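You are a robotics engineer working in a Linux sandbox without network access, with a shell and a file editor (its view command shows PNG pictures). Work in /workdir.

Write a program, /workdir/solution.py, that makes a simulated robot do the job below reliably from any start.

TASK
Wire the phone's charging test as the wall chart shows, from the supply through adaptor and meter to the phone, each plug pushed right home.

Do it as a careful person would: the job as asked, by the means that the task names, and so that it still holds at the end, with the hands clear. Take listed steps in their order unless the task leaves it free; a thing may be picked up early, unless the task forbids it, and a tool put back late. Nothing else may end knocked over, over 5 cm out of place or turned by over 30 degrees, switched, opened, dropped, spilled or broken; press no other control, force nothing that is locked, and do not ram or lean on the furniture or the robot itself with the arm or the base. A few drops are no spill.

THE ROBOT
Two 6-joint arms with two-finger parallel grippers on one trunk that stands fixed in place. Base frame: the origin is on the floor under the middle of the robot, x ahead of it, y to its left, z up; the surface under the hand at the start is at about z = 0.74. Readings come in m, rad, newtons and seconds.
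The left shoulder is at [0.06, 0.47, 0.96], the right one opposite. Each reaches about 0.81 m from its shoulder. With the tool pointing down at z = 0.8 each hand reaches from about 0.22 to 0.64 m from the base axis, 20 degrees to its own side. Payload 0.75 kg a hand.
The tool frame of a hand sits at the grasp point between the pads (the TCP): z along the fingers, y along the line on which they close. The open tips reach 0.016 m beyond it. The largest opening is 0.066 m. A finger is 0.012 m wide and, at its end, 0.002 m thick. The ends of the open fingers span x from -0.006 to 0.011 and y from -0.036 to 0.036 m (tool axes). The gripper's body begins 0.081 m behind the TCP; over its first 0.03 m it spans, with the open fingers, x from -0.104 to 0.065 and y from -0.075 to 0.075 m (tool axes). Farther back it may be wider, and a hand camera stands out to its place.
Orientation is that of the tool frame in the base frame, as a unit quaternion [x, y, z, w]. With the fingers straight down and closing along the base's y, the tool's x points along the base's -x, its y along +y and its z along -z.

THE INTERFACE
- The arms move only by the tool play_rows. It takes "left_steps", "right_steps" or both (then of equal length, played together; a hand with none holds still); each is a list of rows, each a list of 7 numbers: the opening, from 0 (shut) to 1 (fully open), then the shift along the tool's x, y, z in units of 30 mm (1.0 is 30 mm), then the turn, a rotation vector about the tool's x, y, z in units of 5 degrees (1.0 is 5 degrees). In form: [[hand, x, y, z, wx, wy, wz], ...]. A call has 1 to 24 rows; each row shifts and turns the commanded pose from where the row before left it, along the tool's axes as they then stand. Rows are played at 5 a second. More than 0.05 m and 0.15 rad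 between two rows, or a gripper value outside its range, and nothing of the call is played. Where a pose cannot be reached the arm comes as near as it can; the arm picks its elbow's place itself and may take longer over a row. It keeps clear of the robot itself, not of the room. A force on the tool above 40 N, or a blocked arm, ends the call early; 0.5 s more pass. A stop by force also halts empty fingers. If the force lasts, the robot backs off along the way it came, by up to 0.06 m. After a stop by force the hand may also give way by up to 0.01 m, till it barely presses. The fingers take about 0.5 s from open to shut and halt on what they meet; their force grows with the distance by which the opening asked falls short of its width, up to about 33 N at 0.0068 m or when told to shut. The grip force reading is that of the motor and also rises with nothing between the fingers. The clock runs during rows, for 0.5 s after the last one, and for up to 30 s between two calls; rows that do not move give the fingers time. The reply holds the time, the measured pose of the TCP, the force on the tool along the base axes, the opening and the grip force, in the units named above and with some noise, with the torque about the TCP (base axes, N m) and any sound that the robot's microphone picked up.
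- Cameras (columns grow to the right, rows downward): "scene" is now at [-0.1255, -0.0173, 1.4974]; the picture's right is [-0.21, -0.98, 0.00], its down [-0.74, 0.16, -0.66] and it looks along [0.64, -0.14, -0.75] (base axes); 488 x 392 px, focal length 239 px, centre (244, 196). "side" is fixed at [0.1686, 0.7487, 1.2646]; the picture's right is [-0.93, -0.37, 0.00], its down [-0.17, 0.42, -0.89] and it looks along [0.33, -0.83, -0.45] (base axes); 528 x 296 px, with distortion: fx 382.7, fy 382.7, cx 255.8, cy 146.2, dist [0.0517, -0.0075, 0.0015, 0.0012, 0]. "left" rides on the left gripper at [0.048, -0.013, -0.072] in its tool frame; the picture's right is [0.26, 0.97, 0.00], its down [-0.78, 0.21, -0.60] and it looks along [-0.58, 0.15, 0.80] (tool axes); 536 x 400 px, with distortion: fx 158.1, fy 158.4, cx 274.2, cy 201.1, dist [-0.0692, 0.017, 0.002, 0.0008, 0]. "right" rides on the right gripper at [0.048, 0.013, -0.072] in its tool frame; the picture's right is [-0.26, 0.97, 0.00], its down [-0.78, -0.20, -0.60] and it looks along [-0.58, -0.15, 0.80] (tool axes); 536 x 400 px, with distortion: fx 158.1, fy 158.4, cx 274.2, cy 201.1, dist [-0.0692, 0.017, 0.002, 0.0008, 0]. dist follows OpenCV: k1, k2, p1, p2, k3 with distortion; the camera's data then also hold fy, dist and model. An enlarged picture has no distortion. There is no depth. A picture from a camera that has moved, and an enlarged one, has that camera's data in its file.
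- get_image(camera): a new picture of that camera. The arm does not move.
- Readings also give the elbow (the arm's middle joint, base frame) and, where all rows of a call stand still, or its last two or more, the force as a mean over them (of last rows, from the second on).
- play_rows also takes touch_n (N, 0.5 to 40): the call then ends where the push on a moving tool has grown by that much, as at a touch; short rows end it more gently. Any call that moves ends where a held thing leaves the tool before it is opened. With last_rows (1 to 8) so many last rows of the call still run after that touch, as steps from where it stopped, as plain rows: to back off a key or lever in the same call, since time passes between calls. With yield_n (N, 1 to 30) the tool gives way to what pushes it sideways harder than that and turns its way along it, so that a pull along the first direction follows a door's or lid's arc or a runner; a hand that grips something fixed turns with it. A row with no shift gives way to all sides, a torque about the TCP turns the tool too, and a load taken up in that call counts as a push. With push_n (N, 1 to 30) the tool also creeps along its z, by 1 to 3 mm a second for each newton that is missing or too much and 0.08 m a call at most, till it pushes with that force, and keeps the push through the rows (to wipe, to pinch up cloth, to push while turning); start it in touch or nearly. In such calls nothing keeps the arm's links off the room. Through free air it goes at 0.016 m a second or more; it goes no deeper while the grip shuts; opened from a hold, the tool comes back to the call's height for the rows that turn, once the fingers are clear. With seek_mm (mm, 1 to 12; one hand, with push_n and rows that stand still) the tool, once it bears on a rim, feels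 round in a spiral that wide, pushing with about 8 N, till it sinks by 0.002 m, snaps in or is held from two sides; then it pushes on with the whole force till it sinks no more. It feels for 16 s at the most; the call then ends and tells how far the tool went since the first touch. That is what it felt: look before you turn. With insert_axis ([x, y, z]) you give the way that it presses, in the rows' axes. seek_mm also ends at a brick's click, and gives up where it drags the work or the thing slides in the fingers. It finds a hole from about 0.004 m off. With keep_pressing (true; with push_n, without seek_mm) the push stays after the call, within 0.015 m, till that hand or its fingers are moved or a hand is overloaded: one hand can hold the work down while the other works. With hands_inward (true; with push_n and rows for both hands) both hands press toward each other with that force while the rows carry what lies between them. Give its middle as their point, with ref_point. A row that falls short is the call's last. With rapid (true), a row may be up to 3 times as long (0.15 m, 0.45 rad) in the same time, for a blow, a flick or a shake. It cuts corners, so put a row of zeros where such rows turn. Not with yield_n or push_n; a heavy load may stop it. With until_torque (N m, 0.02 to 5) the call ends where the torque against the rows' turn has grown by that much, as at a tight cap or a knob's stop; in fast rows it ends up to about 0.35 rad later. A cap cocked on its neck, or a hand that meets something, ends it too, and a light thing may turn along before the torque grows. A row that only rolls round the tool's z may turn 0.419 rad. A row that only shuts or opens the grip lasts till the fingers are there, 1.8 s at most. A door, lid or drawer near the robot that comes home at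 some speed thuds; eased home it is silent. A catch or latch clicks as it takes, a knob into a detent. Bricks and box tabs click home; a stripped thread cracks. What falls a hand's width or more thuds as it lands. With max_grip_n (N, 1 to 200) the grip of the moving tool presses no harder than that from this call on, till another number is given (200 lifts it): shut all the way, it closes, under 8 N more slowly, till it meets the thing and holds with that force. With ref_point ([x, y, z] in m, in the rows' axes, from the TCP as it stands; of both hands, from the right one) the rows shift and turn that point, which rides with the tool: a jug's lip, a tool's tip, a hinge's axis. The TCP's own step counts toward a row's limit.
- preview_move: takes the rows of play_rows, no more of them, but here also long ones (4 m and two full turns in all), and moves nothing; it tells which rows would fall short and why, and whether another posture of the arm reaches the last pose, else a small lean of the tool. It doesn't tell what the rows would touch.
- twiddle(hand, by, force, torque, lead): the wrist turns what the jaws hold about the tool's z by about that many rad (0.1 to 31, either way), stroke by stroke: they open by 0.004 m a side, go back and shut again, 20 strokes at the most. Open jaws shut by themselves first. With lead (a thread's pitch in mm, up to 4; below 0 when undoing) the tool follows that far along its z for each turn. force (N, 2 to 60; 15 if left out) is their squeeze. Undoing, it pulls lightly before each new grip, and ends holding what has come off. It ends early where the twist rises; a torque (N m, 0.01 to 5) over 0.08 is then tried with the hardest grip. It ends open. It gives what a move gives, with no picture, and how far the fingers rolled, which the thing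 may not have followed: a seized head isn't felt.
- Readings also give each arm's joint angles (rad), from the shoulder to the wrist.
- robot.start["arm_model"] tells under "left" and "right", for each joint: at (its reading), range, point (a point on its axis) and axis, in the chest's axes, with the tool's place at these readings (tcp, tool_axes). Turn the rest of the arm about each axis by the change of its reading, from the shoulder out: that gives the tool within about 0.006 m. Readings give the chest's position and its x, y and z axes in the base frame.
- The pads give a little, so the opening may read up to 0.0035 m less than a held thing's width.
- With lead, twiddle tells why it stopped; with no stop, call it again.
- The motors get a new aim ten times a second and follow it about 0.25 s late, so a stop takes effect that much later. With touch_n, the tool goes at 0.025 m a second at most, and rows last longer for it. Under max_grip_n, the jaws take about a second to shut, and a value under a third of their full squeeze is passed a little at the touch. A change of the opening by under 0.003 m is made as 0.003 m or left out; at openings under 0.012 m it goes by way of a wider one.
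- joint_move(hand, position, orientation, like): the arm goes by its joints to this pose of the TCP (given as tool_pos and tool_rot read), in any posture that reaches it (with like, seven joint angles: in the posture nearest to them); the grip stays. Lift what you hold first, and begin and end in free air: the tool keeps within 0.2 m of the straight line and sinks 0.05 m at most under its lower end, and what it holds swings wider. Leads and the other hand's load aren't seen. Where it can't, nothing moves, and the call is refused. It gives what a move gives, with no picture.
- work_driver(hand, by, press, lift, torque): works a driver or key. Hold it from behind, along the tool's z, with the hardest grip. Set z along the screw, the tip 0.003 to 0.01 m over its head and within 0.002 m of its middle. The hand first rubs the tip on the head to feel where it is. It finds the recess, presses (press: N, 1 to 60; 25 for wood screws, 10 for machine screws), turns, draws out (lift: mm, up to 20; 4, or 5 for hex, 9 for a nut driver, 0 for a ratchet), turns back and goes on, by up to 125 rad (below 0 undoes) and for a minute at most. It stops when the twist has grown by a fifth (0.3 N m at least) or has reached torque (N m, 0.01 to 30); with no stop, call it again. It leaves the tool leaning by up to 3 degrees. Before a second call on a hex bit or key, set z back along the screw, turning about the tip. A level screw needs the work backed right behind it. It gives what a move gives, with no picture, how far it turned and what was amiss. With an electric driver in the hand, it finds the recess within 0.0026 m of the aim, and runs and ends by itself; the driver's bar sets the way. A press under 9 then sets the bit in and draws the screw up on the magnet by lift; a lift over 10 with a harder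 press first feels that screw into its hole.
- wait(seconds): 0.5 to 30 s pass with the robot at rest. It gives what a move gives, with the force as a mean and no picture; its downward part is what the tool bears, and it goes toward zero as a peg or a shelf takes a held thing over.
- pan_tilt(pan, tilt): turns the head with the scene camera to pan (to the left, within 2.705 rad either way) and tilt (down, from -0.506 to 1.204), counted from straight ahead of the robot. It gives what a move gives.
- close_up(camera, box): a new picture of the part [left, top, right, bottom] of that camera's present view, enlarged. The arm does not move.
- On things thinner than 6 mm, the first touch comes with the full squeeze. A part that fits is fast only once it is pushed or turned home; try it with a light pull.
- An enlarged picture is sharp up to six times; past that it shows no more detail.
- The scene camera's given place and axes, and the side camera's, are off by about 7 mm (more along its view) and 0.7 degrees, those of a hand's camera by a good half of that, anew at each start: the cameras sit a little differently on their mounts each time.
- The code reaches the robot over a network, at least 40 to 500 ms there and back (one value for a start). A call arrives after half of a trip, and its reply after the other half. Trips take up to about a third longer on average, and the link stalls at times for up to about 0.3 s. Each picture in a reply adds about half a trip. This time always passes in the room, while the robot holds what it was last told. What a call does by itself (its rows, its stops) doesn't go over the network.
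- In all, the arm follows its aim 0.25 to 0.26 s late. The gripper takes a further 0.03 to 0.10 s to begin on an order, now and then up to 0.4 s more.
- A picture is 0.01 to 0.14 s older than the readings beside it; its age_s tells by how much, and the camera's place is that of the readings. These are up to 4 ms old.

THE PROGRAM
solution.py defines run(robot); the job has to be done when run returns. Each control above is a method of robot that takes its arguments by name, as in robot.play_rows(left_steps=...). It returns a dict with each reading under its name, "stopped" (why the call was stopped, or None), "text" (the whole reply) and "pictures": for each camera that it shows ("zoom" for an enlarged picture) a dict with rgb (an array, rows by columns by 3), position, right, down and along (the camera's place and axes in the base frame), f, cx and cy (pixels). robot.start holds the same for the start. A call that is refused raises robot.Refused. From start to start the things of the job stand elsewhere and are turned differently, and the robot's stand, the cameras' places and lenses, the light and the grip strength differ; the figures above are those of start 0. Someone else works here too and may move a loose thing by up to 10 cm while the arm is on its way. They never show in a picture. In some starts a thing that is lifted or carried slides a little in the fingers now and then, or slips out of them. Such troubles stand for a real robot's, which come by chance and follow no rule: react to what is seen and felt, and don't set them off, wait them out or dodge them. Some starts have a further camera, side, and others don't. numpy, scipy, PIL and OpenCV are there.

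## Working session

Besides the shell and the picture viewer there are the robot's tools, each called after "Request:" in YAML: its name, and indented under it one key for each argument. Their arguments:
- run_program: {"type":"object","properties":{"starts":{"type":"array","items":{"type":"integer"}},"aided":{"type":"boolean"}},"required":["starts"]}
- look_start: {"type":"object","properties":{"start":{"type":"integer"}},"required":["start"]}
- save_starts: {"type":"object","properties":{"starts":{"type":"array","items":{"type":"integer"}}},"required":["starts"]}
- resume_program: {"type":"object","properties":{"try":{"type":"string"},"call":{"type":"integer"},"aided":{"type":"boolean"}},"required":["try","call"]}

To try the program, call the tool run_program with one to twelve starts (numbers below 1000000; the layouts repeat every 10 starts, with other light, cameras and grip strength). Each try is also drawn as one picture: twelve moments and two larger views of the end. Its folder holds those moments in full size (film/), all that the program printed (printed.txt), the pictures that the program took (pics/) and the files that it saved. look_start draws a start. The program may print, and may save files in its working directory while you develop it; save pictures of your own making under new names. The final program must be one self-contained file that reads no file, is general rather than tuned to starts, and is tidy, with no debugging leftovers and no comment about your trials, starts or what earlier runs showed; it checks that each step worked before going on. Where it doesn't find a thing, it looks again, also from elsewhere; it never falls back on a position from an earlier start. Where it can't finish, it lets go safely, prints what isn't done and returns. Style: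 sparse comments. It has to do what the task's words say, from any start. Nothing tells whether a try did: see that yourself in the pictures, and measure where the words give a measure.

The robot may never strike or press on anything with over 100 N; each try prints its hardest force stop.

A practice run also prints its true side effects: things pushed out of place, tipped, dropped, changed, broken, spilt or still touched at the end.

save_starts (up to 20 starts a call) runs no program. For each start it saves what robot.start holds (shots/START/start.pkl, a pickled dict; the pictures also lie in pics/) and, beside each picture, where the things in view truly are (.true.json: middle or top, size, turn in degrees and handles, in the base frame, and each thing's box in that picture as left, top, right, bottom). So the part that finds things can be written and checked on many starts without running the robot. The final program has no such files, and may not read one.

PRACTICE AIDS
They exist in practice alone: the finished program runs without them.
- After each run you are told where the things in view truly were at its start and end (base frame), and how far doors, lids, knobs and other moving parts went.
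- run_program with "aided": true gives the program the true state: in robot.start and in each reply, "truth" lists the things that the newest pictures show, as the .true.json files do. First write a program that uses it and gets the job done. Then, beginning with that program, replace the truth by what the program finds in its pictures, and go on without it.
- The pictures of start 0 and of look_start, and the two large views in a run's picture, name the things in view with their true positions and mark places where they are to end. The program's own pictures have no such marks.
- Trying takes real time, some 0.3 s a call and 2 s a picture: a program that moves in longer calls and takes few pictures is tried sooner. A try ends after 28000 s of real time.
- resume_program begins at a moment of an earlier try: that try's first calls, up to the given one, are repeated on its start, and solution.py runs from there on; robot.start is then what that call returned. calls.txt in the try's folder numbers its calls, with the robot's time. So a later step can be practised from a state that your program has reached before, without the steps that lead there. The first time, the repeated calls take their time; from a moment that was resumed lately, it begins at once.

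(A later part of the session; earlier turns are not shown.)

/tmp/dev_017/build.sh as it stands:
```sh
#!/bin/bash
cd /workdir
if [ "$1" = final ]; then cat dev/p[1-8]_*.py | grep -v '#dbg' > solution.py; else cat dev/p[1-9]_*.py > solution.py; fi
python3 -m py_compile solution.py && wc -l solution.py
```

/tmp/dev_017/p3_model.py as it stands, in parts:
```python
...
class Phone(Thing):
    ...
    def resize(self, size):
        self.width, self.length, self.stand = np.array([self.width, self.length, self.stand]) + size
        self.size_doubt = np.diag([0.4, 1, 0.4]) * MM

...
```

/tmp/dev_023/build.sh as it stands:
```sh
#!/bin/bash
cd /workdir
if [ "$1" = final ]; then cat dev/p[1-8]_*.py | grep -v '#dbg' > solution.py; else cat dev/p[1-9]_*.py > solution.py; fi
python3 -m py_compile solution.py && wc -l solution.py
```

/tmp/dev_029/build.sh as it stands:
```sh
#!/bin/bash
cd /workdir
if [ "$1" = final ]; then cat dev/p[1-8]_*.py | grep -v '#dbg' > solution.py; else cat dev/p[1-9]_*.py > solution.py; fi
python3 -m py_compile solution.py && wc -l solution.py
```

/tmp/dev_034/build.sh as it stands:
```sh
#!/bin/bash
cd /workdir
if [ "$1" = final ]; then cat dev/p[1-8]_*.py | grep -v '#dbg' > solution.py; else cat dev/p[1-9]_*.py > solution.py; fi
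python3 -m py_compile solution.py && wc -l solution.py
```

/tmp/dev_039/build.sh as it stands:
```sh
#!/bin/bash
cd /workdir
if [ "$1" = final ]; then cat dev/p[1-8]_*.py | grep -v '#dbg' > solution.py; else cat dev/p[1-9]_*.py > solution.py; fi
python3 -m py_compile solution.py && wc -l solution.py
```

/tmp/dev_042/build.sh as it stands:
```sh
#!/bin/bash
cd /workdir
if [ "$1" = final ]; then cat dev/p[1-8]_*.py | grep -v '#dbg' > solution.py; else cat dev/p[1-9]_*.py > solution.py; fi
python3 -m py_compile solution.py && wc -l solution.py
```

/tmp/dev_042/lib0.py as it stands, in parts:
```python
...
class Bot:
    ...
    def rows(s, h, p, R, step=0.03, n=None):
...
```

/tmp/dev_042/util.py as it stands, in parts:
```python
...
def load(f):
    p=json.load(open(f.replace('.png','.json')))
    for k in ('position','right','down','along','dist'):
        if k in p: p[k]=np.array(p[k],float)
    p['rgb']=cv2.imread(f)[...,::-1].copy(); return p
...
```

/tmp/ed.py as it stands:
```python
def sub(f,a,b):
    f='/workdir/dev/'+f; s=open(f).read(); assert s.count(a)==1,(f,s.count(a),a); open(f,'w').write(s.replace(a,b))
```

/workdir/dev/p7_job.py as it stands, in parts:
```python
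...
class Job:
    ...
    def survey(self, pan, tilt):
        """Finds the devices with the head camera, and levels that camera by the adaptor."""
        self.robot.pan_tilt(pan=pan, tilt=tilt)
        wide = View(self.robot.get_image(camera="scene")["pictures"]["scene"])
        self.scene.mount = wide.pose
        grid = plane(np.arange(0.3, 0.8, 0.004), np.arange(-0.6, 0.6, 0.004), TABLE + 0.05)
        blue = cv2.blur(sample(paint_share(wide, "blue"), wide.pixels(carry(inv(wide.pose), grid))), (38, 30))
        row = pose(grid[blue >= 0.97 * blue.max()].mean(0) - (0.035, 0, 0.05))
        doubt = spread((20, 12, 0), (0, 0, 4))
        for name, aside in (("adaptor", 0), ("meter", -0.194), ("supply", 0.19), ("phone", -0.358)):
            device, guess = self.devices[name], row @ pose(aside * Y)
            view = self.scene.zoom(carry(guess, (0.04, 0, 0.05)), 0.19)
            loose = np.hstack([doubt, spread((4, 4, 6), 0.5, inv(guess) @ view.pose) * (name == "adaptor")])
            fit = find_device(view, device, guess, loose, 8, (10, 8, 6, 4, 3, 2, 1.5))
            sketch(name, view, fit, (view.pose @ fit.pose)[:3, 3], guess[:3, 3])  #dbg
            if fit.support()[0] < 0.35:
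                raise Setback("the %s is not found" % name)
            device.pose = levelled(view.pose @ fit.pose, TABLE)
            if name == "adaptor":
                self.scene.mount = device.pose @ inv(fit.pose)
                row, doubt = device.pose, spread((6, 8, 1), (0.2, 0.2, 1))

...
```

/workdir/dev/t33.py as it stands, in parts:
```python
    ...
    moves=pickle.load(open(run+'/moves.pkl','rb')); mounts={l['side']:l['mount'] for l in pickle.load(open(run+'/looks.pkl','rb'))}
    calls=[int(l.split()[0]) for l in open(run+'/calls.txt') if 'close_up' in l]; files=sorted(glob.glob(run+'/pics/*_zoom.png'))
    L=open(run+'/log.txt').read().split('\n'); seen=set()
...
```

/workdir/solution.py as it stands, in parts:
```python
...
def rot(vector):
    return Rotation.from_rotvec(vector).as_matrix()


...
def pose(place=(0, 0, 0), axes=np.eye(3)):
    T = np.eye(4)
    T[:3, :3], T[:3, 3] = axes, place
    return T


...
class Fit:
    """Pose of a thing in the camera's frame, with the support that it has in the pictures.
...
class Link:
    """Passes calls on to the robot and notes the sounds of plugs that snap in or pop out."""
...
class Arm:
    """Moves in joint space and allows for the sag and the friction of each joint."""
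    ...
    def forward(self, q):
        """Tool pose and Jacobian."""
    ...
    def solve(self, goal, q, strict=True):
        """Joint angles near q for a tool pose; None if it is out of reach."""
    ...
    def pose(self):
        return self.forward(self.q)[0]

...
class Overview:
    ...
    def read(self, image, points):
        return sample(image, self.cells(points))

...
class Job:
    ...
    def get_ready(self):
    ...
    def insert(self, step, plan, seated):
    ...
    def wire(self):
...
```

```bash
cd /workdir; cat dev/fake.py; cat dev/p5_see.py | head -75; sed -n 68,121p dev/p1_geom.py
```

```text
import sys,re; sys.path.insert(0,'/workdir/dev')
from dbg import *
def fake_job(G,run,start):
    class R: pass
    r=R(); r.start=pickle.load(open('/workdir/shots/%d/start.pkl'%start,'rb'))
    job=G['Job'](r)
    for l in open(run+'/log.txt').read().split('\n')[:8]:
        w=l.split()
        if len(w)>2 and w[2] in job.devices:
            p=np.array(re.findall(r'\[([^\]]*)\]',l)[1].split(),float)
            job.devices[w[2]].pose=G['pose']((p[0],p[1],0.74))
    return job


# ---------------------------------------------------------------- looking

PAINTS = {"mat": [MAT, (115, 66, 22), (62, 35, 12)], "black": [(45, 44, 40), (30, 25, 20)],
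          "red": [(176, 48, 36), (100, 24, 16)], "white": [(215, 215, 215), (135, 130, 125)],
          "green": [(50, 140, 70), (34, 100, 56), (16, 50, 22)], "blue": [(55, 100, 180), BLUE],
          "yellow": [(220, 185, 30), YELLOW], "bench": [(67, 120, 92)]}
LEADS = {"black", "red", "white", "green"}
ROLLS = [(roll, 0, 0) for roll in (0, 22, -22, 45, 90)]
HUES = np.array([[0.2, 0.2, 0.2], [1, -1, 0], [0, 1, -1]], np.float32)


def paint_share(view, paint):
    """For each pixel, how surely it has this colour; the mat sets the white balance."""
    if not view.likeness:
        hues, mat = view.tone @ HUES.T, tone(MAT) @ HUES.T
        on_mat = np.all(np.abs(hues - mat) < (0.6, 0.22, 0.4), -1)
        if on_mat.mean() > 0.03:
            hues = hues + (mat - np.percentile(hues[on_mat], 50, axis=0)).astype(np.float32)
        view.likeness = {name: sum(np.exp(-np.sum((hues - tone(shade) @ HUES.T) ** 2, -1) / 0.1) for shade in shades)
                         for name, shades in PAINTS.items()}
    return view.likeness[paint] / (sum(view.likeness.values()) + 1e-3) * (view.hidden == 0)


def painted_along(view, paint, plug_pose, xs):
    """The mean share of a colour at these places on a plug's axis (camera frame)."""
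    return sample(paint_share(view, paint), view.pixels(carry(plug_pose, np.outer(xs, X)))).mean()


class Camera:
    def __init__(self, robot, name, arm=None):
        self.robot, self.name, self.arm = robot, name, arm
        self.wide = View(robot.start["pictures"][name])
        self.mount = inv(arm.pose) @ self.wide.pose if arm else self.wide.pose

    @property
    def pose(self):
        return self.arm.pose @ self.mount if self.arm else self.mount

    def zoom(self, point, half):
        """An enlarged view round a point; `half` is the tangent of half its width."""
        size = self.wide.size
        extent = np.minimum(half * self.wide.f[0] * size / size[0], size / 2)
        middle = np.clip(self.wide.pixels(carry(inv(self.pose), point)), extent, size - extent)
        reply = self.robot.close_up(camera=self.name, box=np.r_[middle - extent, middle + extent].tolist())
        view = View(reply["pictures"]["zoom"])
        view.pose = self.pose
        return view

    def hide_fingers(self, view):
        for body in Fingers(self.arm.gap).bodies:
            view.hide(carry(inv(self.mount), body), 0.006)
        return view


class Overview:
    """The table from above, pieced together from pictures."""

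    CELL = 1.4 * MM

    def __init__(self, views, middle, reach):
        self.views = views
        self.places = plane(*(m + np.arange(-r, r, self.CELL) for m, r in zip(middle, reach)), middle[2])
        self.pixels = [view.pixels(carry(inv(view.pose), self.places)) for view in views]
        inward = [view.sees(uv, 1) * np.minimum(uv, view.size - uv).min(-1) for view, uv in zip(views, self.pixels)]
        self.source, self.seen, self.painted = np.argmax(inward, 0), np.max(inward, 0) > 0, {}

    def paint(self, paint):
        if paint not in self.painted:
            shares = [sample(paint_share(view, paint), uv) for view, uv in zip(self.views, self.pixels)]
            self.painted[paint] = np.float32(np.choose(self.source, shares) * self.seen)
        return self.painted[paint]

    def others(self, colour):


# ---------------------------------------------------------------- pictures

def tone(rgb):
    return np.log(np.asarray(rgb, np.float32) + 12)


class View:
    def __init__(self, picture):
        self.rgb = np.ascontiguousarray(picture["rgb"])
        self.size = np.array(self.rgb.shape[1::-1])
        self.f = np.array([picture["f"], picture.get("fy", picture["f"])])
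        self.centre = np.array([picture["cx"], picture["cy"]]) - 0.5
        self.dist = np.array(picture.get("dist", np.zeros(5)), float)
        axes = np.array([picture[k] for k in ("right", "down", "along")]).T
        self.pose = pose(picture["position"], Rotation.from_matrix(axes).as_matrix())
        self.tone = tone(cv2.GaussianBlur(self.rgb.astype(np.float32), (0, 0), 0.7))
        self.hidden, self.likeness = np.zeros(self.rgb.shape[:2], np.uint8), None

    def pixels(self, points):
        """Points in the camera's frame -> pixels."""
        points = np.asarray(points)
        xy = np.clip(points[..., :2] / np.maximum(points[..., 2:], 1e-3), -8, 8)
        if self.dist.any():
            k1, k2, p1, p2, k3 = self.dist
            x, y = xy[..., 0], xy[..., 1]
            r2 = x * x + y * y
            k = 1 + r2 * (k1 + r2 * (k2 + r2 * k3))
            xy = np.stack([x * k + 2 * p1 * x * y + p2 * (r2 + 2 * x * x),
                           y * k + p1 * (r2 + 2 * y * y) + 2 * p2 * x * y], -1)
        return xy * self.f + self.centre

    def sees(self, uv, margin=3):
        inside = np.all((uv >= margin) & (uv <= self.size - 1 - margin), axis=-1)
        at = np.clip(np.round(uv).astype(int), 0, self.size - 1)
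        return inside & (self.hidden[at[..., 1], at[..., 0]] == 0)

    def covered_by(self, points, margin=0.0):
        """The pixels of a convex body, given by its corners in the camera's frame."""
        hull = cv2.convexHull(np.round(self.pixels(points)).astype(np.int32))
        mask = cv2.fillConvexPoly(np.zeros_like(self.hidden), hull, 1)
        return cv2.polylines(mask, [hull], True, 1, max(1, int(2 * margin * self.f[0])))

    def hide(self, points, margin):
        self.hidden |= self.covered_by(points, margin)


def sample(image, uv):
    flat = np.asarray(uv, np.float32).reshape(-1, 2)
    rows = -(-len(flat) // 1024)
    grid = np.resize(flat, (rows, 1024, 2))
    out = cv2.remap(image, grid, None, cv2.INTER_LINEAR, borderMode=cv2.BORDER_REPLICATE)
    return out.reshape(rows * 1024, -1)[:len(flat)].reshape(np.shape(uv)[:-1] + image.shape[2:])
```

```bash
cd /workdir; ls runs/050_start413/pics | head -14 | tr '\n' ' '; cat runs/050_start413/pics/006_zoom.json | cut -c1-500; echo; ls shots | tr '\n' ' '; grep -n "def support" -A8 dev/p2_fit.py; python3 -c "
import pickle; s=pickle.load(open('/workdir/shots/309/start.pkl','rb')); print(list(s), list(s['pictures']['scene']))"
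```

```text
000_left.json 000_left.png 000_right.json 000_right.png 000_scene.json 000_scene.png 000_side.json 000_side.png 005_scene.json 005_scene.png 006_zoom.json 006_zoom.png 007_zoom.json 007_zoom.png {"position": [-0.1207, 0.0001, 1.5018], "right": [0.0006, -1.0, 0.0], "down": [-0.7184, -0.0004, -0.6956], "along": [0.6956, 0.0004, -0.7184], "f": 1283.1, "cx": 349.0, "cy": 216.4, "age_s": 0.111}

0 1 10 11 12 13 14 15 16 17 18 19 2 23 26 3 309 33 4 43 5 50 6 7 8 9 147:    def support(self, tag=None):
148-        """Mean agreement of the points in view, and how many these are."""
149-        agreement = self.agreement if tag is None else self.agreement[self.tags == tag]
150-        return agreement.sum() / max(len(agreement), 1), len(agreement)
151-
152-
153-def search(views, thing, start, doubt, tries=3, reaches=(6, 4, 3, 2, 1.5)):
154-    """Fit from the picture shifts at which the shape matches best."""
155-    view = views[0]
['stopped', 'text', 'clock', 'left_tool_pos', 'left_tool_rot', 'left_wrist_force', 'left_wrist_torque', 'left_opening', 'left_gripper_force', 'left_joint angles', 'left_elbow', 'right_tool_pos', 'right_tool_rot', 'right_wrist_force', 'right_wrist_torque', 'right_opening', 'right_gripper_force', 'right_joint angles', 'right_elbow', 'chest position', 'chest axes', 'head pan, tilt', 'pictures', 'arm_model'] ['position', 'right', 'down', 'along', 'f', 'cx', 'cy', 'age_s', 'rgb']
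```

```bash
cd /workdir; dev/build.sh final; cp solution.py /tmp/sol_fuzz.py; cat > /tmp/fuzz.py <<'E'
import sys,glob,json,pickle,random,traceback,time,collections,io,contextlib,warnings
import numpy as np,cv2
from scipy.spatial.transform import Rotation
cv2.setNumThreads(1)
sys.path.insert(0,'/tmp'); import sol_fuzz as S
RUN='/workdir/runs/046_start309/pics/'
def load(f):
    d=json.load(open(f[:-4]+'.json')); d['rgb']=cv2.imread(f)[...,::-1].copy(); return d
files=sorted(glob.glob(RUN+'*_zoom.png'))
scene=[f for f in files if json.load(open(f[:-4]+'.json'))['position'][2]>1.4]
hand=[f for f in files if f not in scene]
class Fake:
    class Refused(Exception): pass
    def __init__(s,rng,setup):
        s.start=pickle.load(open('/workdir/shots/309/start.pkl','rb')); s.rng=rng; s.setup=setup; s.ns=0; s.nh=0; s.n=0
        s.arms={k:S.Arm(s,k) for k in ('left','right')}; s.gap={k:0.066 for k in s.arms}; s.shut={k:False for k in s.arms}
    def reply(s,stopped=None,**more):
        s.n+=1
        r=dict(stopped=stopped,text=s.rng.choice(['']*30+['heard: snap']*3+['heard: pop']),**more)
        for k,a in s.arms.items():
            T=a.forward(a.q)[0]
            r.update({k+'_joint angles':np.insert(a.q,2,0).round(3).tolist(),k+'_tool_pos':T[:3,3].tolist(),k+'_tool_rot':Rotation.from_matrix(T[:3,:3]).as_quat().tolist(),
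                      k+'_opening':s.gap[k],k+'_wrist_force':[s.rng.gauss(0,6) for _ in range(3)]})
        return r
    def spoil(s,p):
        x=s.rng.random()
        if s.setup: return p
        if x<0.05: p['rgb'][:]=0
        elif x<0.1: p['rgb'][:]=255
        elif x<0.15: p['rgb']=np.random.randint(0,255,p['rgb'].shape).astype(np.uint8)
        elif x<0.2: p['rgb']=p['rgb'][...,::-1].copy()
        return p
    def pan_tilt(s,**k): return s.reply()
    def get_image(s,camera): return s.reply(pictures={'scene':s.spoil(load(glob.glob(RUN+'00[1-9]_scene.png')[0]))})
    def close_up(s,camera,box):
        assert np.all(np.isfinite(box)),box
        if camera=='scene':
            if s.setup: f=scene[s.ns]; s.ns+=1
            else:
                w=s.start['pictures']['scene']; k=488/(box[2]-box[0]); cx=(w['cx']-box[0])*k; cy=(w['cy']-box[1])*k
                d=lambda f:(lambda j:abs(j['f']-w['f']*k)+abs(j['cx']-cx)+abs(j['cy']-cy))(json.load(open(f[:-4]+'.json')))
                f=s.rng.choice(sorted(scene,key=d)[:3])
        else:
            if s.setup: f=hand[s.nh]; s.nh+=1
            else: f=s.rng.choice(hand)
        return s.reply(pictures={'zoom':s.spoil(load(f))})
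    def joint_move(s,hand,position,orientation,like):
        assert np.all(np.isfinite(np.r_[position,orientation,like]))
        if not s.setup and s.rng.random()<0.03: raise s.Refused('no')
        a=s.arms[hand]; a.q=np.array(like)[a.JOINTS]; a.command=a.forward(a.q)[0]; return s.reply()
    def play_rows(s,**k):
        (name,rows),=k.items(); side=name[:-6]; a=s.arms[side]; rows=np.array(rows)
        assert np.all(np.isfinite(rows)) and 1<=len(rows)<=24 and rows[:,0].min()>=0 and rows[:,0].max()<=1,rows
        if np.linalg.norm(rows[:,1:4],axis=1).max()*0.03>0.05 or np.linalg.norm(rows[:,4:],axis=1).max()*5*S.DEG>0.15: C['long row']+=1; raise s.Refused('long')
        stop=None
        if not s.setup and s.rng.random()<0.015: rows=rows[:s.rng.randint(1,len(rows))]; stop='force'
        for r in rows:
            a.command=a.command@S.pose(r[1:4]*0.03,S.rot(r[4:]*5*S.DEG)); a.q=a.solve(a.command,a.q,strict=False)
        if stop: a.command=a.forward(a.q)[0]
        if rows[-1,0]>0: s.gap[side]=rows[-1,0]*0.066; s.shut[side]=False
        elif not s.shut[side]:
            s.shut[side]=True; plug=next(h for h in s.job.hands if h.side==side).plug
            s.gap[side]=s.rng.choice([plug.width-0.0005]*8+[0,plug.height-0.001])
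        return s.reply(stop)
C=collections.Counter()
true_support=S.Fit.support
for seed in range(int(sys.argv[1]),int(sys.argv[2])):
    rng=random.Random(seed); np.random.seed(seed); r=Fake(rng,True); t=time.time()
    S.Fit.support=true_support; S.ROUNDS=(2,3); out=io.StringIO()
    try:
        with contextlib.redirect_stdout(out):
            job=r.job=S.Job(S.Link(r))
            if seed%6==5: r.setup=False
            ok=job.get_ready(); r.setup=False
            lie=(0,0.5,0.9,0.97,1,0.5)[seed%6]
            S.Fit.support=lambda f,tag=None:(0.85,100) if rng.random()<lie else true_support(f,tag)
            if ok: job.wire()
        print(seed,'ok',ok,r.n,'calls',int(time.time()-t),'s',flush=True)
    except BaseException:
        print(seed,'CRASH',r.n,traceback.format_exc()[-900:],flush=True)
    for l in out.getvalue().split('\n'): C[l.split(': ',1)[-1][:40]]+=1
print(C.most_common(40))
E
export OMP_NUM_THREADS=1; (timeout 3000 python3 /tmp/fuzz.py 0 12 > /tmp/fz0.txt 2>&1 &); (timeout 3000 python3 /tmp/fuzz.py 12 24 > /tmp/fz1.txt 2>&1 &); sleep 560; cat /tmp/fz0.txt /tmp/fz1.txt | cut -c1-300
```

```text
1811 solution.py
0 ok True 308 calls 147 s
1 ok True 364 calls 104 s
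2 ok True 622 calls 113 s
3 ok True 560 calls 92 s
12 ok True 307 calls 156 s
13 ok True 345 calls 84 s
14 ok True 586 calls 118 s
15 ok True 575 calls 93 s
16 ok True 662 calls 96 s
17 ok False 37 calls 7 s
```

```bash
sleep 570; cat /tmp/fz0.txt /tmp/fz1.txt | cut -c1-1500
```

```text
0 ok True 308 calls 147 s
1 ok True 364 calls 104 s
2 ok True 622 calls 113 s
3 ok True 560 calls 92 s
4 ok True 657 calls 143 s
5 ok False 38 calls 12 s
6 ok True 293 calls 140 s
7 ok True 393 calls 106 s
8 ok True 544 calls 104 s
9 ok True 747 calls 124 s
12 ok True 307 calls 156 s
13 ok True 345 calls 84 s
14 ok True 586 calls 118 s
15 ok True 575 calls 93 s
16 ok True 662 calls 96 s
17 ok False 37 calls 7 s
18 ok True 301 calls 129 s
19 ok True 393 calls 94 s
20 ok True 531 calls 95 s
21 ok True 638 calls 103 s
22 ok True 664 calls 141 s
23 ok False 41 calls 13 s
[('the test plug is not where it was', 42), ('the wide plug is not where it was', 26), ('the narrow plug is not where it was', 21), ('the plug does not go home', 19), ('the black cord is in the way', 18), ('the left arm is stopped: force', 15), ('the plug does not lie well in the finger', 13), ('', 12), ('the white cord is in the way', 10), ('the green cord is in the way', 10), ('the cord is not where it was', 9), ('force', 7), ("out of the left hand's reach", 6), ('the plug is not held by its sides', 5), ('the right arm is stopped: force', 5), ('the adaptor is not seen from the hand', 4), ("out of the right hand's reach", 3), ('the fingers have not closed on the test ', 3), ('the fingers have not closed on the narro', 3), ('no', 3), ('the plug is not found', 2), ('the supply is not seen from the hand', 2), ('the red cord is in the way', 2), ('the left camera does not see its fingers', 2), ('joint_move is refused: no', 1),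 ('the left hand is caught', 1), ('the plug does not go in', 1), ('the phone is not found', 1), ('the supply is not found', 1), ('the meter is not seen from the hand', 1), ('the plug has shifted too far in the fing', 1), ('the test plug has moved', 1), ('the wide plug has moved', 1), ('the narrow plug has moved', 1), ('the adaptor is not found', 1)]
```

```bash
cd /workdir; pkill -f fuzz.py; python3 - <<'E'
exec(open('/tmp/ed.py').read())
sub('p7_job.py','''        """Finds the devices with the head camera, and levels that camera by the adaptor."""''',
 '''        """Finds the blue adaptor with the head camera, levels that camera by it, and seeks the other devices along its row."""''')
E
dev/build.sh final; head -18 solution.py; grep -cE "dbg|note\(|sketch\(|record\(|keep\(|picture\(self|watch\(|open\(|pickle|imwrite" solution.py; cp solution.py /tmp/final_051.py; rm -rf /tmp/dev_051; cp -r dev /tmp/dev_051
```

```text
1811 solution.py
"""Wires the charging test: supply -> adaptor -> meter -> phone."""
import copy
import re
from collections import namedtuple
from functools import partial
from itertools import product

import cv2
import numpy as np
from scipy.linalg import block_diag
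from scipy.spatial import ConvexHull
from scipy.spatial.transform import Rotation

MM = 0.001
DEG = np.pi / 180
X, Y, Z = np.eye(3)


0
```

Request:
run_program:
  starts: [5020,5021,5022,5023,5024,5025,5026,5027,5028,5029,5033,5035]

```text
start 5020: the program ran to its end; ended at 666 s after 406 calls; force stops 0; side effects: none; picture: runs/051_start5020/film.png
truly, at the start (base frame, m): black lead middle [0.261, 0.118, 0.744]; black test plug middle [0.349, 0.213, 0.745], turned -56.0 degrees; black test plug middle [0.375, 0.131, 0.745], turned -60.0 degrees; red lead middle [0.298, 0.026, 0.744]; red test plug middle [0.423, 0.025, 0.745], turned -107.0 degrees; red test plug middle [0.391, -0.05, 0.745], turned -112.0 degrees; white lead middle [0.33, -0.081, 0.742]; white wide plug middle [0.448, -0.078, 0.744], turned -108.0 degrees; white narrow plug middle [0.423, -0.153, 0.744], turned -108.0 degrees; green lead middle [0.263, -0.268, 0.742]; green wide plug middle [0.367, -0.212, 0.744], turned -82.0 degrees; green narrow plug middle [0.378, -0.292, 0.744], turned -82.0 degrees
truly, at the end (base frame, m): black lead middle [0.361, 0.163, 0.762]; black test plug middle [0.469, 0.242, 0.782], turned -90.0 degrees; black test plug middle [0.469, 0.08, 0.782], turned -90.0 degrees; red lead middle [0.361, 0.114, 0.761]; red test plug middle [0.469, 0.192, 0.782], turned -90.0 degrees; red test plug middle [0.469, 0.033, 0.782], turned -90.0 degrees; white lead middle [0.36, -0.077, 0.761]; white wide plug middle [0.468, -0.023, 0.782], turned -90.0 degrees; white narrow plug middle [0.467, -0.138, 0.782], turned -90.0 degrees; green lead middle [0.361, -0.262, 0.761]; green wide plug middle [0.468, -0.198, 0.782], turned -90.0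 degrees; green narrow plug middle [0.467, -0.332, 0.782], turned -90.0 degrees
red test plug into adaptor +: the white cord is in the way
white narrow plug into meter IN: the right arm is stopped: stopped in row 6 (right hand): the held thing left the tool; the commanded pose is now the measured one
All eight plugs are home.

start 5021: the program ran to its end; ended at 599 s after 375 calls; force stops 0; side effects: none; picture: runs/051_start5021/film.png
truly, at the start (base frame, m): black lead middle [0.273, 0.124, 0.743]; black test plug middle [0.392, 0.148, 0.745], turned -98.0 degrees; black test plug middle [0.381, 0.069, 0.745], turned -98.0 degrees; red lead middle [0.361, -0.029, 0.743]; red test plug middle [0.464, 0.036, 0.745], turned -76.0 degrees; red test plug middle [0.483, -0.041, 0.745], turned -76.0 degrees; white lead middle [0.325, -0.245, 0.742]; white wide plug middle [0.424, -0.179, 0.744], turned -76.0 degrees; white narrow plug middle [0.443, -0.257, 0.744], turned -76.0 degrees; green lead middle [0.322, -0.383, 0.742]; green wide plug middle [0.43, -0.335, 0.744], turned -85.0 degrees; green narrow plug middle [0.436, -0.414, 0.744], turned -85.0 degrees
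truly, at the end (base frame, m): black lead middle [0.411, 0.113, 0.761]; black test plug middle [0.519, 0.192, 0.782], turned -90.0 degrees; black test plug middle [0.519, 0.029, 0.782], turned -90.0 degrees; red lead middle [0.411, 0.064, 0.762]; red test plug middle [0.519, 0.143, 0.782], turned -90.0 degrees; red test plug middle [0.519, -0.017, 0.782], turned -90.0 degrees; white lead middle [0.41, -0.128, 0.762]; white wide plug middle [0.517, -0.073, 0.782], turned -90.0 degrees; white narrow plug middle [0.517, -0.187, 0.782], turned -90.0 degrees; green lead middle [0.411, -0.312, 0.761]; green wide plug middle [0.518, -0.247, 0.782], turned -90.0 degrees; green narrow plug middle [0.517, -0.382, 0.782], turned -90.0 degrees
red test plug into supply +: the black cord is in the way
All eight plugs are home.

start 5022: the program ran to its end; ended at 655 s after 377 calls; force stops 0; side effects: none; picture: runs/051_start5022/film.png
truly, at the start (base frame, m): black lead middle [0.317, 0.26, 0.743]; black test plug middle [0.417, 0.329, 0.745], turned -74.0 degrees; black test plug middle [0.437, 0.252, 0.745], turned -77.0 degrees; red lead middle [0.319, 0.166, 0.744]; red test plug middle [0.441, 0.178, 0.745], turned -102.0 degrees; red test plug middle [0.42, 0.1, 0.745], turned -108.0 degrees; white lead middle [0.371, 0.062, 0.742]; white wide plug middle [0.489, 0.074, 0.744], turned -103.0 degrees; white narrow plug middle [0.468, -0.003, 0.744], turned -104.0 degrees; green lead middle [0.38, -0.149, 0.742]; green wide plug middle [0.486, -0.098, 0.744], turned -84.0 degrees; green narrow plug middle [0.494, -0.177, 0.744], turned -84.0 degrees
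truly, at the end (base frame, m): black lead middle [0.411, 0.313, 0.761]; black test plug middle [0.519, 0.392, 0.782], turned -90.0 degrees; black test plug middle [0.519, 0.229, 0.782], turned -90.0 degrees; red lead middle [0.41, 0.264, 0.762]; red test plug middle [0.519, 0.342, 0.782], turned -90.0 degrees; red test plug middle [0.519, 0.183, 0.782], turned -90.0 degrees; white lead middle [0.41, 0.073, 0.762]; white wide plug middle [0.518, 0.128, 0.782], turned -90.0 degrees; white narrow plug middle [0.517, 0.013, 0.782], turned -90.0 degrees; green lead middle [0.411, -0.113, 0.761]; green wide plug middle [0.518, -0.048, 0.782], turned -90.0 degrees; green narrow plug middle [0.517, -0.183, 0.782], turned -90.0 degrees
red test plug into adaptor +: the white cord is in the way
All eight plugs are home.

start 5023: the program ran to its end; ended at 769 s after 455 calls; force stops 0; side effects: none; picture: runs/051_start5023/film.png
truly, at the start (base frame, m): black lead middle [0.251, 0.127, 0.743]; black test plug middle [0.329, 0.22, 0.745], turned -59.0 degrees; black test plug middle [0.37, 0.151, 0.745], turned -59.0 degrees; red lead middle [0.341, 0.048, 0.744]; red test plug middle [0.443, 0.116, 0.745], turned -75.0 degrees; red test plug middle [0.463, 0.039, 0.745], turned -75.0 degrees; white lead middle [0.27, -0.028, 0.743]; white wide plug middle [0.388, -0.023, 0.745], turned -107.0 degrees; white narrow plug middle [0.364, -0.099, 0.744], turned -108.0 degrees; green lead middle [0.365, -0.315, 0.742]; green wide plug middle [0.473, -0.266, 0.744], turned -86.0 degrees; green narrow plug middle [0.478, -0.346, 0.744], turned -86.0 degrees
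truly, at the end (base frame, m): black lead middle [0.411, 0.213, 0.761]; black test plug middle [0.519, 0.292, 0.782], turned -90.0 degrees; black test plug middle [0.519, 0.13, 0.782], turned -90.0 degrees; red lead middle [0.411, 0.162, 0.761]; red test plug middle [0.519, 0.242, 0.782], turned -90.0 degrees; red test plug middle [0.519, 0.082, 0.782], turned -90.0 degrees; white lead middle [0.41, -0.03, 0.762]; white wide plug middle [0.518, 0.028, 0.782], turned -90.0 degrees; white narrow plug middle [0.517, -0.088, 0.782], turned -90.0 degrees; green lead middle [0.411, -0.213, 0.761]; green wide plug middle [0.518, -0.148, 0.782], turned -90.0 degrees; green narrow plug middle [0.517, -0.283, 0.782], turned -90.0 degrees; pink polishing cloth middle [0.34, 0.556, 0.758], its own corners [[0.343, 0.475, 0.741], [0.279, 0.569, 0.741], [0.308, 0.667, 0.752], [0.385, 0.503, 0.741]], 38% lying open
white wide plug into adaptor OUT: the red cord is in the way
white wide plug into adaptor OUT: the red cord is in the way
All eight plugs are home.

start 5024: the program ran to its end; ended at 873 s after 410 calls; force stops 0; side effects: none; picture: runs/051_start5024/film.png
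truly, at the start (base frame, m): black lead middle [0.281, 0.27, 0.743]; black test plug middle [0.402, 0.275, 0.745], turned -106.0 degrees; black test plug middle [0.38, 0.199, 0.746], turned -106.0 degrees; red lead middle [0.383, 0.18, 0.743]; red test plug middle [0.494, 0.244, 0.745], turned -110.0 degrees; red test plug middle [0.466, 0.168, 0.745], turned -110.0 degrees; white lead middle [0.327, -0.006, 0.742]; white wide plug middle [0.44, -0.042, 0.744], turned -127.0 degrees; white narrow plug middle [0.391, -0.105, 0.744], turned -127.0 degrees; green lead middle [0.326, -0.286, 0.742]; green wide plug middle [0.441, -0.256, 0.744], turned -95.0 degrees; green narrow plug middle [0.433, -0.336, 0.744], turned -95.0 degrees
truly, at the end (base frame, m): black lead middle [0.424, 0.178, 0.764]; black test plug middle [0.519, 0.292, 0.782], turned -90.0 degrees; black test plug middle [0.519, 0.129, 0.782], turned -90.0 degrees; red lead middle [0.425, 0.14, 0.76]; red test plug middle [0.519, 0.242, 0.782], turned -90.0 degrees; red test plug middle [0.519, 0.083, 0.782], turned -90.0 degrees; white lead middle [0.41, -0.027, 0.761]; white wide plug middle [0.518, 0.028, 0.782], turned -90.0 degrees; white narrow plug middle [0.517, -0.088, 0.782], turned -90.0 degrees; green lead middle [0.411, -0.213, 0.761]; green wide plug middle [0.518, -0.148, 0.782], turned -90.0 degrees; green narrow plug middle [0.517, -0.282, 0.782], turned -90.0 degrees
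black test plug into adaptor -: the red cord is in the way
black test plug into adaptor -: the red cord is in the way
black test plug into adaptor -: the fingers have not closed on the cord
All eight plugs are home.

start 5025: the program ran to its end; ended at 663 s after 387 calls; force stops 0; side effects: none; picture: runs/051_start5025/film.png
truly, at the start (base frame, m): black lead middle [0.254, 0.143, 0.743]; black test plug middle [0.375, 0.16, 0.745], turned -101.0 degrees; black test plug middle [0.359, 0.081, 0.745], turned -101.0 degrees; red lead middle [0.343, 0.041, 0.744]; red test plug middle [0.459, 0.067, 0.745], turned -94.0 degrees; red test plug middle [0.453, -0.013, 0.745], turned -94.0 degrees; white lead middle [0.338, -0.167, 0.743]; white wide plug middle [0.414, -0.075, 0.744], turned -60.0 degrees; white narrow plug middle [0.451, -0.145, 0.744], turned -60.0 degrees; green lead middle [0.386, -0.232, 0.743]; green wide plug middle [0.505, -0.232, 0.744], turned -110.0 degrees; green narrow plug middle [0.477, -0.307, 0.744], turned -110.0 degrees; purple lens cloth middle [0.543, 0.49, 0.754], its own corners [[0.569, 0.524, 0.741], [0.53, 0.604, 0.741], [0.405, 0.5, 0.757], [0.523, 0.439, 0.741]], 44% lying open
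truly, at the end (base frame, m): black lead middle [0.411, 0.213, 0.761]; black test plug middle [0.519, 0.292, 0.782], turned -90.0 degrees; black test plug middle [0.519, 0.129, 0.782], turned -90.0 degrees; red lead middle [0.411, 0.167, 0.762]; red test plug middle [0.519, 0.242, 0.782], turned -90.0 degrees; red test plug middle [0.519, 0.083, 0.782], turned -90.0 degrees; white lead middle [0.414, -0.052, 0.761]; white wide plug middle [0.518, 0.027, 0.782], turned -90.0 degrees; white narrow plug middle [0.517, -0.087, 0.782], turned -90.0 degrees; green lead middle [0.42, -0.184, 0.763]; green wide plug middle [0.518, -0.148, 0.782], turned -90.0 degrees; green narrow plug middle [0.517, -0.282, 0.782], turned -90.0 degrees
black test plug into adaptor -: the red cord is in the way
All eight plugs are home.

start 5026: the program ran to its end; ended at 625 s after 338 calls; force stops 0; side effects: none; picture: runs/051_start5026/film.png
truly, at the start (base frame, m): black lead middle [0.28, 0.224, 0.743]; black test plug middle [0.354, 0.321, 0.745], turned -56.0 degrees; black test plug middle [0.399, 0.254, 0.745], turned -56.0 degrees; red lead middle [0.292, 0.093, 0.743]; red test plug middle [0.363, 0.191, 0.745], turned -54.0 degrees; red test plug middle [0.41, 0.126, 0.745], turned -58.0 degrees; white lead middle [0.296, -0.015, 0.742]; white wide plug middle [0.377, 0.062, 0.744], turned -63.0 degrees; white narrow plug middle [0.415, 0.005, 0.744], turned -67.0 degrees; green lead middle [0.255, -0.158, 0.742]; green wide plug middle [0.372, -0.182, 0.744], turned -122.0 degrees; green narrow plug middle [0.329, -0.25, 0.744], turned -122.0 degrees
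truly, at the end (base frame, m): black lead middle [0.361, 0.263, 0.761]; black test plug middle [0.469, 0.343, 0.782], turned -90.0 degrees; black test plug middle [0.469, 0.18, 0.782], turned -90.0 degrees; red lead middle [0.36, 0.214, 0.762]; red test plug middle [0.469, 0.293, 0.782], turned -90.0 degrees; red test plug middle [0.469, 0.133, 0.782], turned -90.0 degrees; white lead middle [0.36, 0.024, 0.761]; white wide plug middle [0.467, 0.078, 0.782], turned -90.0 degrees; white narrow plug middle [0.467, -0.037, 0.782], turned -90.0 degrees; green lead middle [0.361, -0.162, 0.761]; green wide plug middle [0.468, -0.098, 0.782], turned -90.0 degrees; green narrow plug middle [0.467, -0.232, 0.782], turned -90.0 degrees
All eight plugs are home.

start 5027: the program ran to its end; ended at 644 s after 352 calls; force stops 0; side effects: none; picture: runs/051_start5027/film.png
truly, at the start (base frame, m): black lead middle [0.257, 0.297, 0.743]; black test plug middle [0.358, 0.365, 0.745], turned -75.0 degrees; black test plug middle [0.378, 0.288, 0.745], turned -75.0 degrees; red lead middle [0.361, 0.116, 0.743]; red test plug middle [0.467, 0.176, 0.745], turned -79.0 degrees; red test plug middle [0.482, 0.098, 0.745], turned -79.0 degrees; white lead middle [0.281, 0.061, 0.743]; white wide plug middle [0.392, 0.103, 0.745], turned -89.0 degrees; white narrow plug middle [0.393, 0.023, 0.744], turned -89.0 degrees; green lead middle [0.353, -0.055, 0.742]; green wide plug middle [0.472, -0.061, 0.744], turned -113.0 degrees; green narrow plug middle [0.44, -0.134, 0.744], turned -113.0 degrees
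truly, at the end (base frame, m): black lead middle [0.411, 0.312, 0.761]; black test plug middle [0.519, 0.392, 0.782], turned -90.0 degrees; black test plug middle [0.519, 0.229, 0.782], turned -90.0 degrees; red lead middle [0.411, 0.263, 0.762]; red test plug middle [0.519, 0.342, 0.782], turned -90.0 degrees; red test plug middle [0.519, 0.183, 0.782], turned -90.0 degrees; white lead middle [0.41, 0.073, 0.761]; white wide plug middle [0.518, 0.128, 0.782], turned -90.0 degrees; white narrow plug middle [0.517, 0.013, 0.782], turned -90.0 degrees; green lead middle [0.411, -0.113, 0.761]; green wide plug middle [0.518, -0.048, 0.782], turned -90.0 degrees; green narrow plug middle [0.517, -0.183, 0.782], turned -90.0 degrees
All eight plugs are home.

start 5028: the program ran to its end; ended at 545 s after 333 calls; force stops 0; side effects: none; picture: runs/051_start5028/film.png
truly, at the start (base frame, m): black lead middle [0.255, 0.072, 0.743]; black test plug middle [0.37, 0.113, 0.745], turned -89.0 degrees; black test plug middle [0.371, 0.033, 0.745], turned -89.0 degrees; red lead middle [0.3, -0.11, 0.743]; red test plug middle [0.389, -0.027, 0.745], turned -64.0 degrees; red test plug middle [0.423, -0.102, 0.746], turned -75.0 degrees; white lead middle [0.29, -0.137, 0.743]; white wide plug middle [0.407, -0.165, 0.744], turned -124.0 degrees; white narrow plug middle [0.36, -0.23, 0.744], turned -123.0 degrees; green lead middle [0.389, -0.458, 0.742]; green wide plug middle [0.474, -0.375, 0.744], turned -65.0 degrees; green narrow plug middle [0.507, -0.448, 0.744], turned -65.0 degrees
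truly, at the end (base frame, m): black lead middle [0.411, 0.113, 0.761]; black test plug middle [0.519, 0.193, 0.782], turned -90.0 degrees; black test plug middle [0.519, 0.03, 0.782], turned -90.0 degrees; red lead middle [0.413, 0.051, 0.761]; red test plug middle [0.519, 0.142, 0.782], turned -90.0 degrees; red test plug middle [0.519, -0.018, 0.782], turned -90.0 degrees; white lead middle [0.424, -0.091, 0.763]; white wide plug middle [0.518, -0.073, 0.782], turned -90.0 degrees; white narrow plug middle [0.517, -0.188, 0.782], turned -90.0 degrees; green lead middle [0.411, -0.312, 0.761]; green wide plug middle [0.518, -0.248, 0.782], turned -90.0 degrees; green narrow plug middle [0.517, -0.382, 0.782], turned -90.0 degrees
All eight plugs are home.

start 5029: the program ran to its end; ended at 519 s after 338 calls; force stops 0; side effects: none; picture: runs/051_start5029/film.png
truly, at the start (base frame, m): black lead middle [0.293, 0.303, 0.743]; black test plug middle [0.387, 0.381, 0.745], turned -70.0 degrees; black test plug middle [0.415, 0.305, 0.745], turned -70.0 degrees; red lead middle [0.335, 0.111, 0.743]; red test plug middle [0.43, 0.188, 0.745], turned -70.0 degrees; red test plug middle [0.457, 0.112, 0.745], turned -70.0 degrees; white lead middle [0.265, -0.002, 0.742]; white wide plug middle [0.375, 0.041, 0.744], turned -89.0 degrees; white narrow plug middle [0.376, -0.039, 0.744], turned -89.0 degrees; green lead middle [0.341, -0.038, 0.743]; green wide plug middle [0.46, -0.034, 0.744], turned -107.0 degrees; green narrow plug middle [0.435, -0.11, 0.744], turned -107.0 degrees; purple lens cloth middle [0.543, 0.59, 0.754], its own corners [[0.569, 0.624, 0.741], [0.53, 0.704, 0.741], [0.405, 0.6, 0.757], [0.523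, 0.539, 0.741]], 44% lying open
truly, at the end (base frame, m): black lead middle [0.411, 0.313, 0.761]; black test plug middle [0.519, 0.392, 0.782], turned -90.0 degrees; black test plug middle [0.519, 0.23, 0.782], turned -90.0 degrees; red lead middle [0.41, 0.264, 0.762]; red test plug middle [0.519, 0.342, 0.782], turned -90.0 degrees; red test plug middle [0.519, 0.183, 0.782], turned -90.0 degrees; white lead middle [0.414, 0.047, 0.762]; white wide plug middle [0.518, 0.128, 0.782], turned -90.0 degrees; white narrow plug middle [0.517, 0.013, 0.782], turned -90.0 degrees; green lead middle [0.418, -0.086, 0.764]; green wide plug middle [0.518, -0.048, 0.782], turned -90.0 degrees; green narrow plug middle [0.517, -0.183, 0.782], turned -90.0 degrees
All eight plugs are home.

start 5033: the program ran to its end; ended at 759 s after 442 calls; force stops 0; side effects: none; picture: runs/051_start5033/film.png
truly, at the start (base frame, m): black lead middle [0.251, 0.127, 0.743]; black test plug middle [0.329, 0.22, 0.745], turned -59.0 degrees; black test plug middle [0.37, 0.151, 0.745], turned -59.0 degrees; red lead middle [0.341, 0.048, 0.744]; red test plug middle [0.443, 0.116, 0.745], turned -75.0 degrees; red test plug middle [0.463, 0.039, 0.745], turned -75.0 degrees; white lead middle [0.27, -0.028, 0.743]; white wide plug middle [0.388, -0.023, 0.745], turned -107.0 degrees; white narrow plug middle [0.364, -0.099, 0.744], turned -108.0 degrees; green lead middle [0.365, -0.315, 0.742]; green wide plug middle [0.473, -0.266, 0.744], turned -86.0 degrees; green narrow plug middle [0.478, -0.346, 0.744], turned -86.0 degrees; purple lens cloth middle [0.543, 0.49, 0.754], its own corners [[0.569, 0.524, 0.741], [0.53, 0.604, 0.741],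 [0.405, 0.5, 0.757], [0.523, 0.439, 0.741]], 44% lying open
truly, at the end (base frame, m): black lead middle [0.411, 0.213, 0.761]; black test plug middle [0.519, 0.292, 0.782], turned -90.0 degrees; black test plug middle [0.519, 0.13, 0.782], turned -90.0 degrees; red lead middle [0.411, 0.162, 0.761]; red test plug middle [0.519, 0.242, 0.782], turned -90.0 degrees; red test plug middle [0.519, 0.083, 0.782], turned -91.0 degrees; white lead middle [0.41, -0.03, 0.761]; white wide plug middle [0.518, 0.028, 0.782], turned -90.0 degrees; white narrow plug middle [0.517, -0.088, 0.782], turned -90.0 degrees; green lead middle [0.411, -0.213, 0.761]; green wide plug middle [0.518, -0.148, 0.782], turned -90.0 degrees; green narrow plug middle [0.517, -0.282, 0.782], turned -90.0 degrees
white wide plug into adaptor OUT: the red cord is in the way
white wide plug into adaptor OUT: the red cord is in the way
All eight plugs are home.

start 5035: the program ran to its end; ended at 627 s after 380 calls; force stops 0; side effects: none; picture: runs/051_start5035/film.png
truly, at the start (base frame, m): black lead middle [0.254, 0.143, 0.743]; black test plug middle [0.375, 0.16, 0.745], turned -101.0 degrees; black test plug middle [0.359, 0.081, 0.745], turned -101.0 degrees; red lead middle [0.343, 0.041, 0.744]; red test plug middle [0.459, 0.067, 0.745], turned -94.0 degrees; red test plug middle [0.453, -0.013, 0.745], turned -94.0 degrees; white lead middle [0.338, -0.167, 0.743]; white wide plug middle [0.414, -0.074, 0.744], turned -60.0 degrees; white narrow plug middle [0.451, -0.145, 0.744], turned -60.0 degrees; green lead middle [0.386, -0.232, 0.743]; green wide plug middle [0.505, -0.232, 0.744], turned -110.0 degrees; green narrow plug middle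 [0.478, -0.307, 0.744], turned -110.0 degrees
truly, at the end (base frame, m): black lead middle [0.411, 0.213, 0.761]; black test plug middle [0.519, 0.293, 0.782], turned -90.0 degrees; black test plug middle [0.519, 0.13, 0.782], turned -90.0 degrees; red lead middle [0.411, 0.168, 0.763]; red test plug middle [0.519, 0.243, 0.782], turned -90.0 degrees; red test plug middle [0.519, 0.083, 0.782], turned -90.0 degrees; white lead middle [0.414, -0.052, 0.761]; white wide plug middle [0.517, 0.028, 0.782], turned -90.0 degrees; white narrow plug middle [0.517, -0.087, 0.782], turned -90.0 degrees; green lead middle [0.42, -0.184, 0.763]; green wide plug middle [0.518, -0.147, 0.782], turned -90.0 degrees; green narrow plug middle [0.517, -0.282, 0.782], turned -90.0 degrees
black test plug into adaptor -: the red cord is in the way
All eight plugs are home.
```

```bash
cd /workdir; python3 - <<'E'
import glob,cv2,numpy as np
rows=[]
for r in sorted(glob.glob('runs/051_*')):
    fs=sorted(glob.glob(r+'/pics/*_zoom.png'))[-8:]
    t=[cv2.resize(cv2.imread(fs[k])[130:290,x0:x0+w],(int(w*0.68),109),interpolation=cv2.INTER_AREA) for k,x0,w in ((0,190,190),(3,130,250),(5,200,200),(7,150,190))]
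    row=np.hstack(t); cv2.putText(row,r[-4:],(2,104),0,0.5,(255,255,255),2); rows.append(row)
cv2.imwrite('/tmp/m.png',cv2.resize(np.hstack([np.vstack(rows[:6]),np.vstack(rows[6:])]),None,fx=1.35,fy=1.35,interpolation=cv2.INTER_CUBIC))
E
```

```text
(no output)
```

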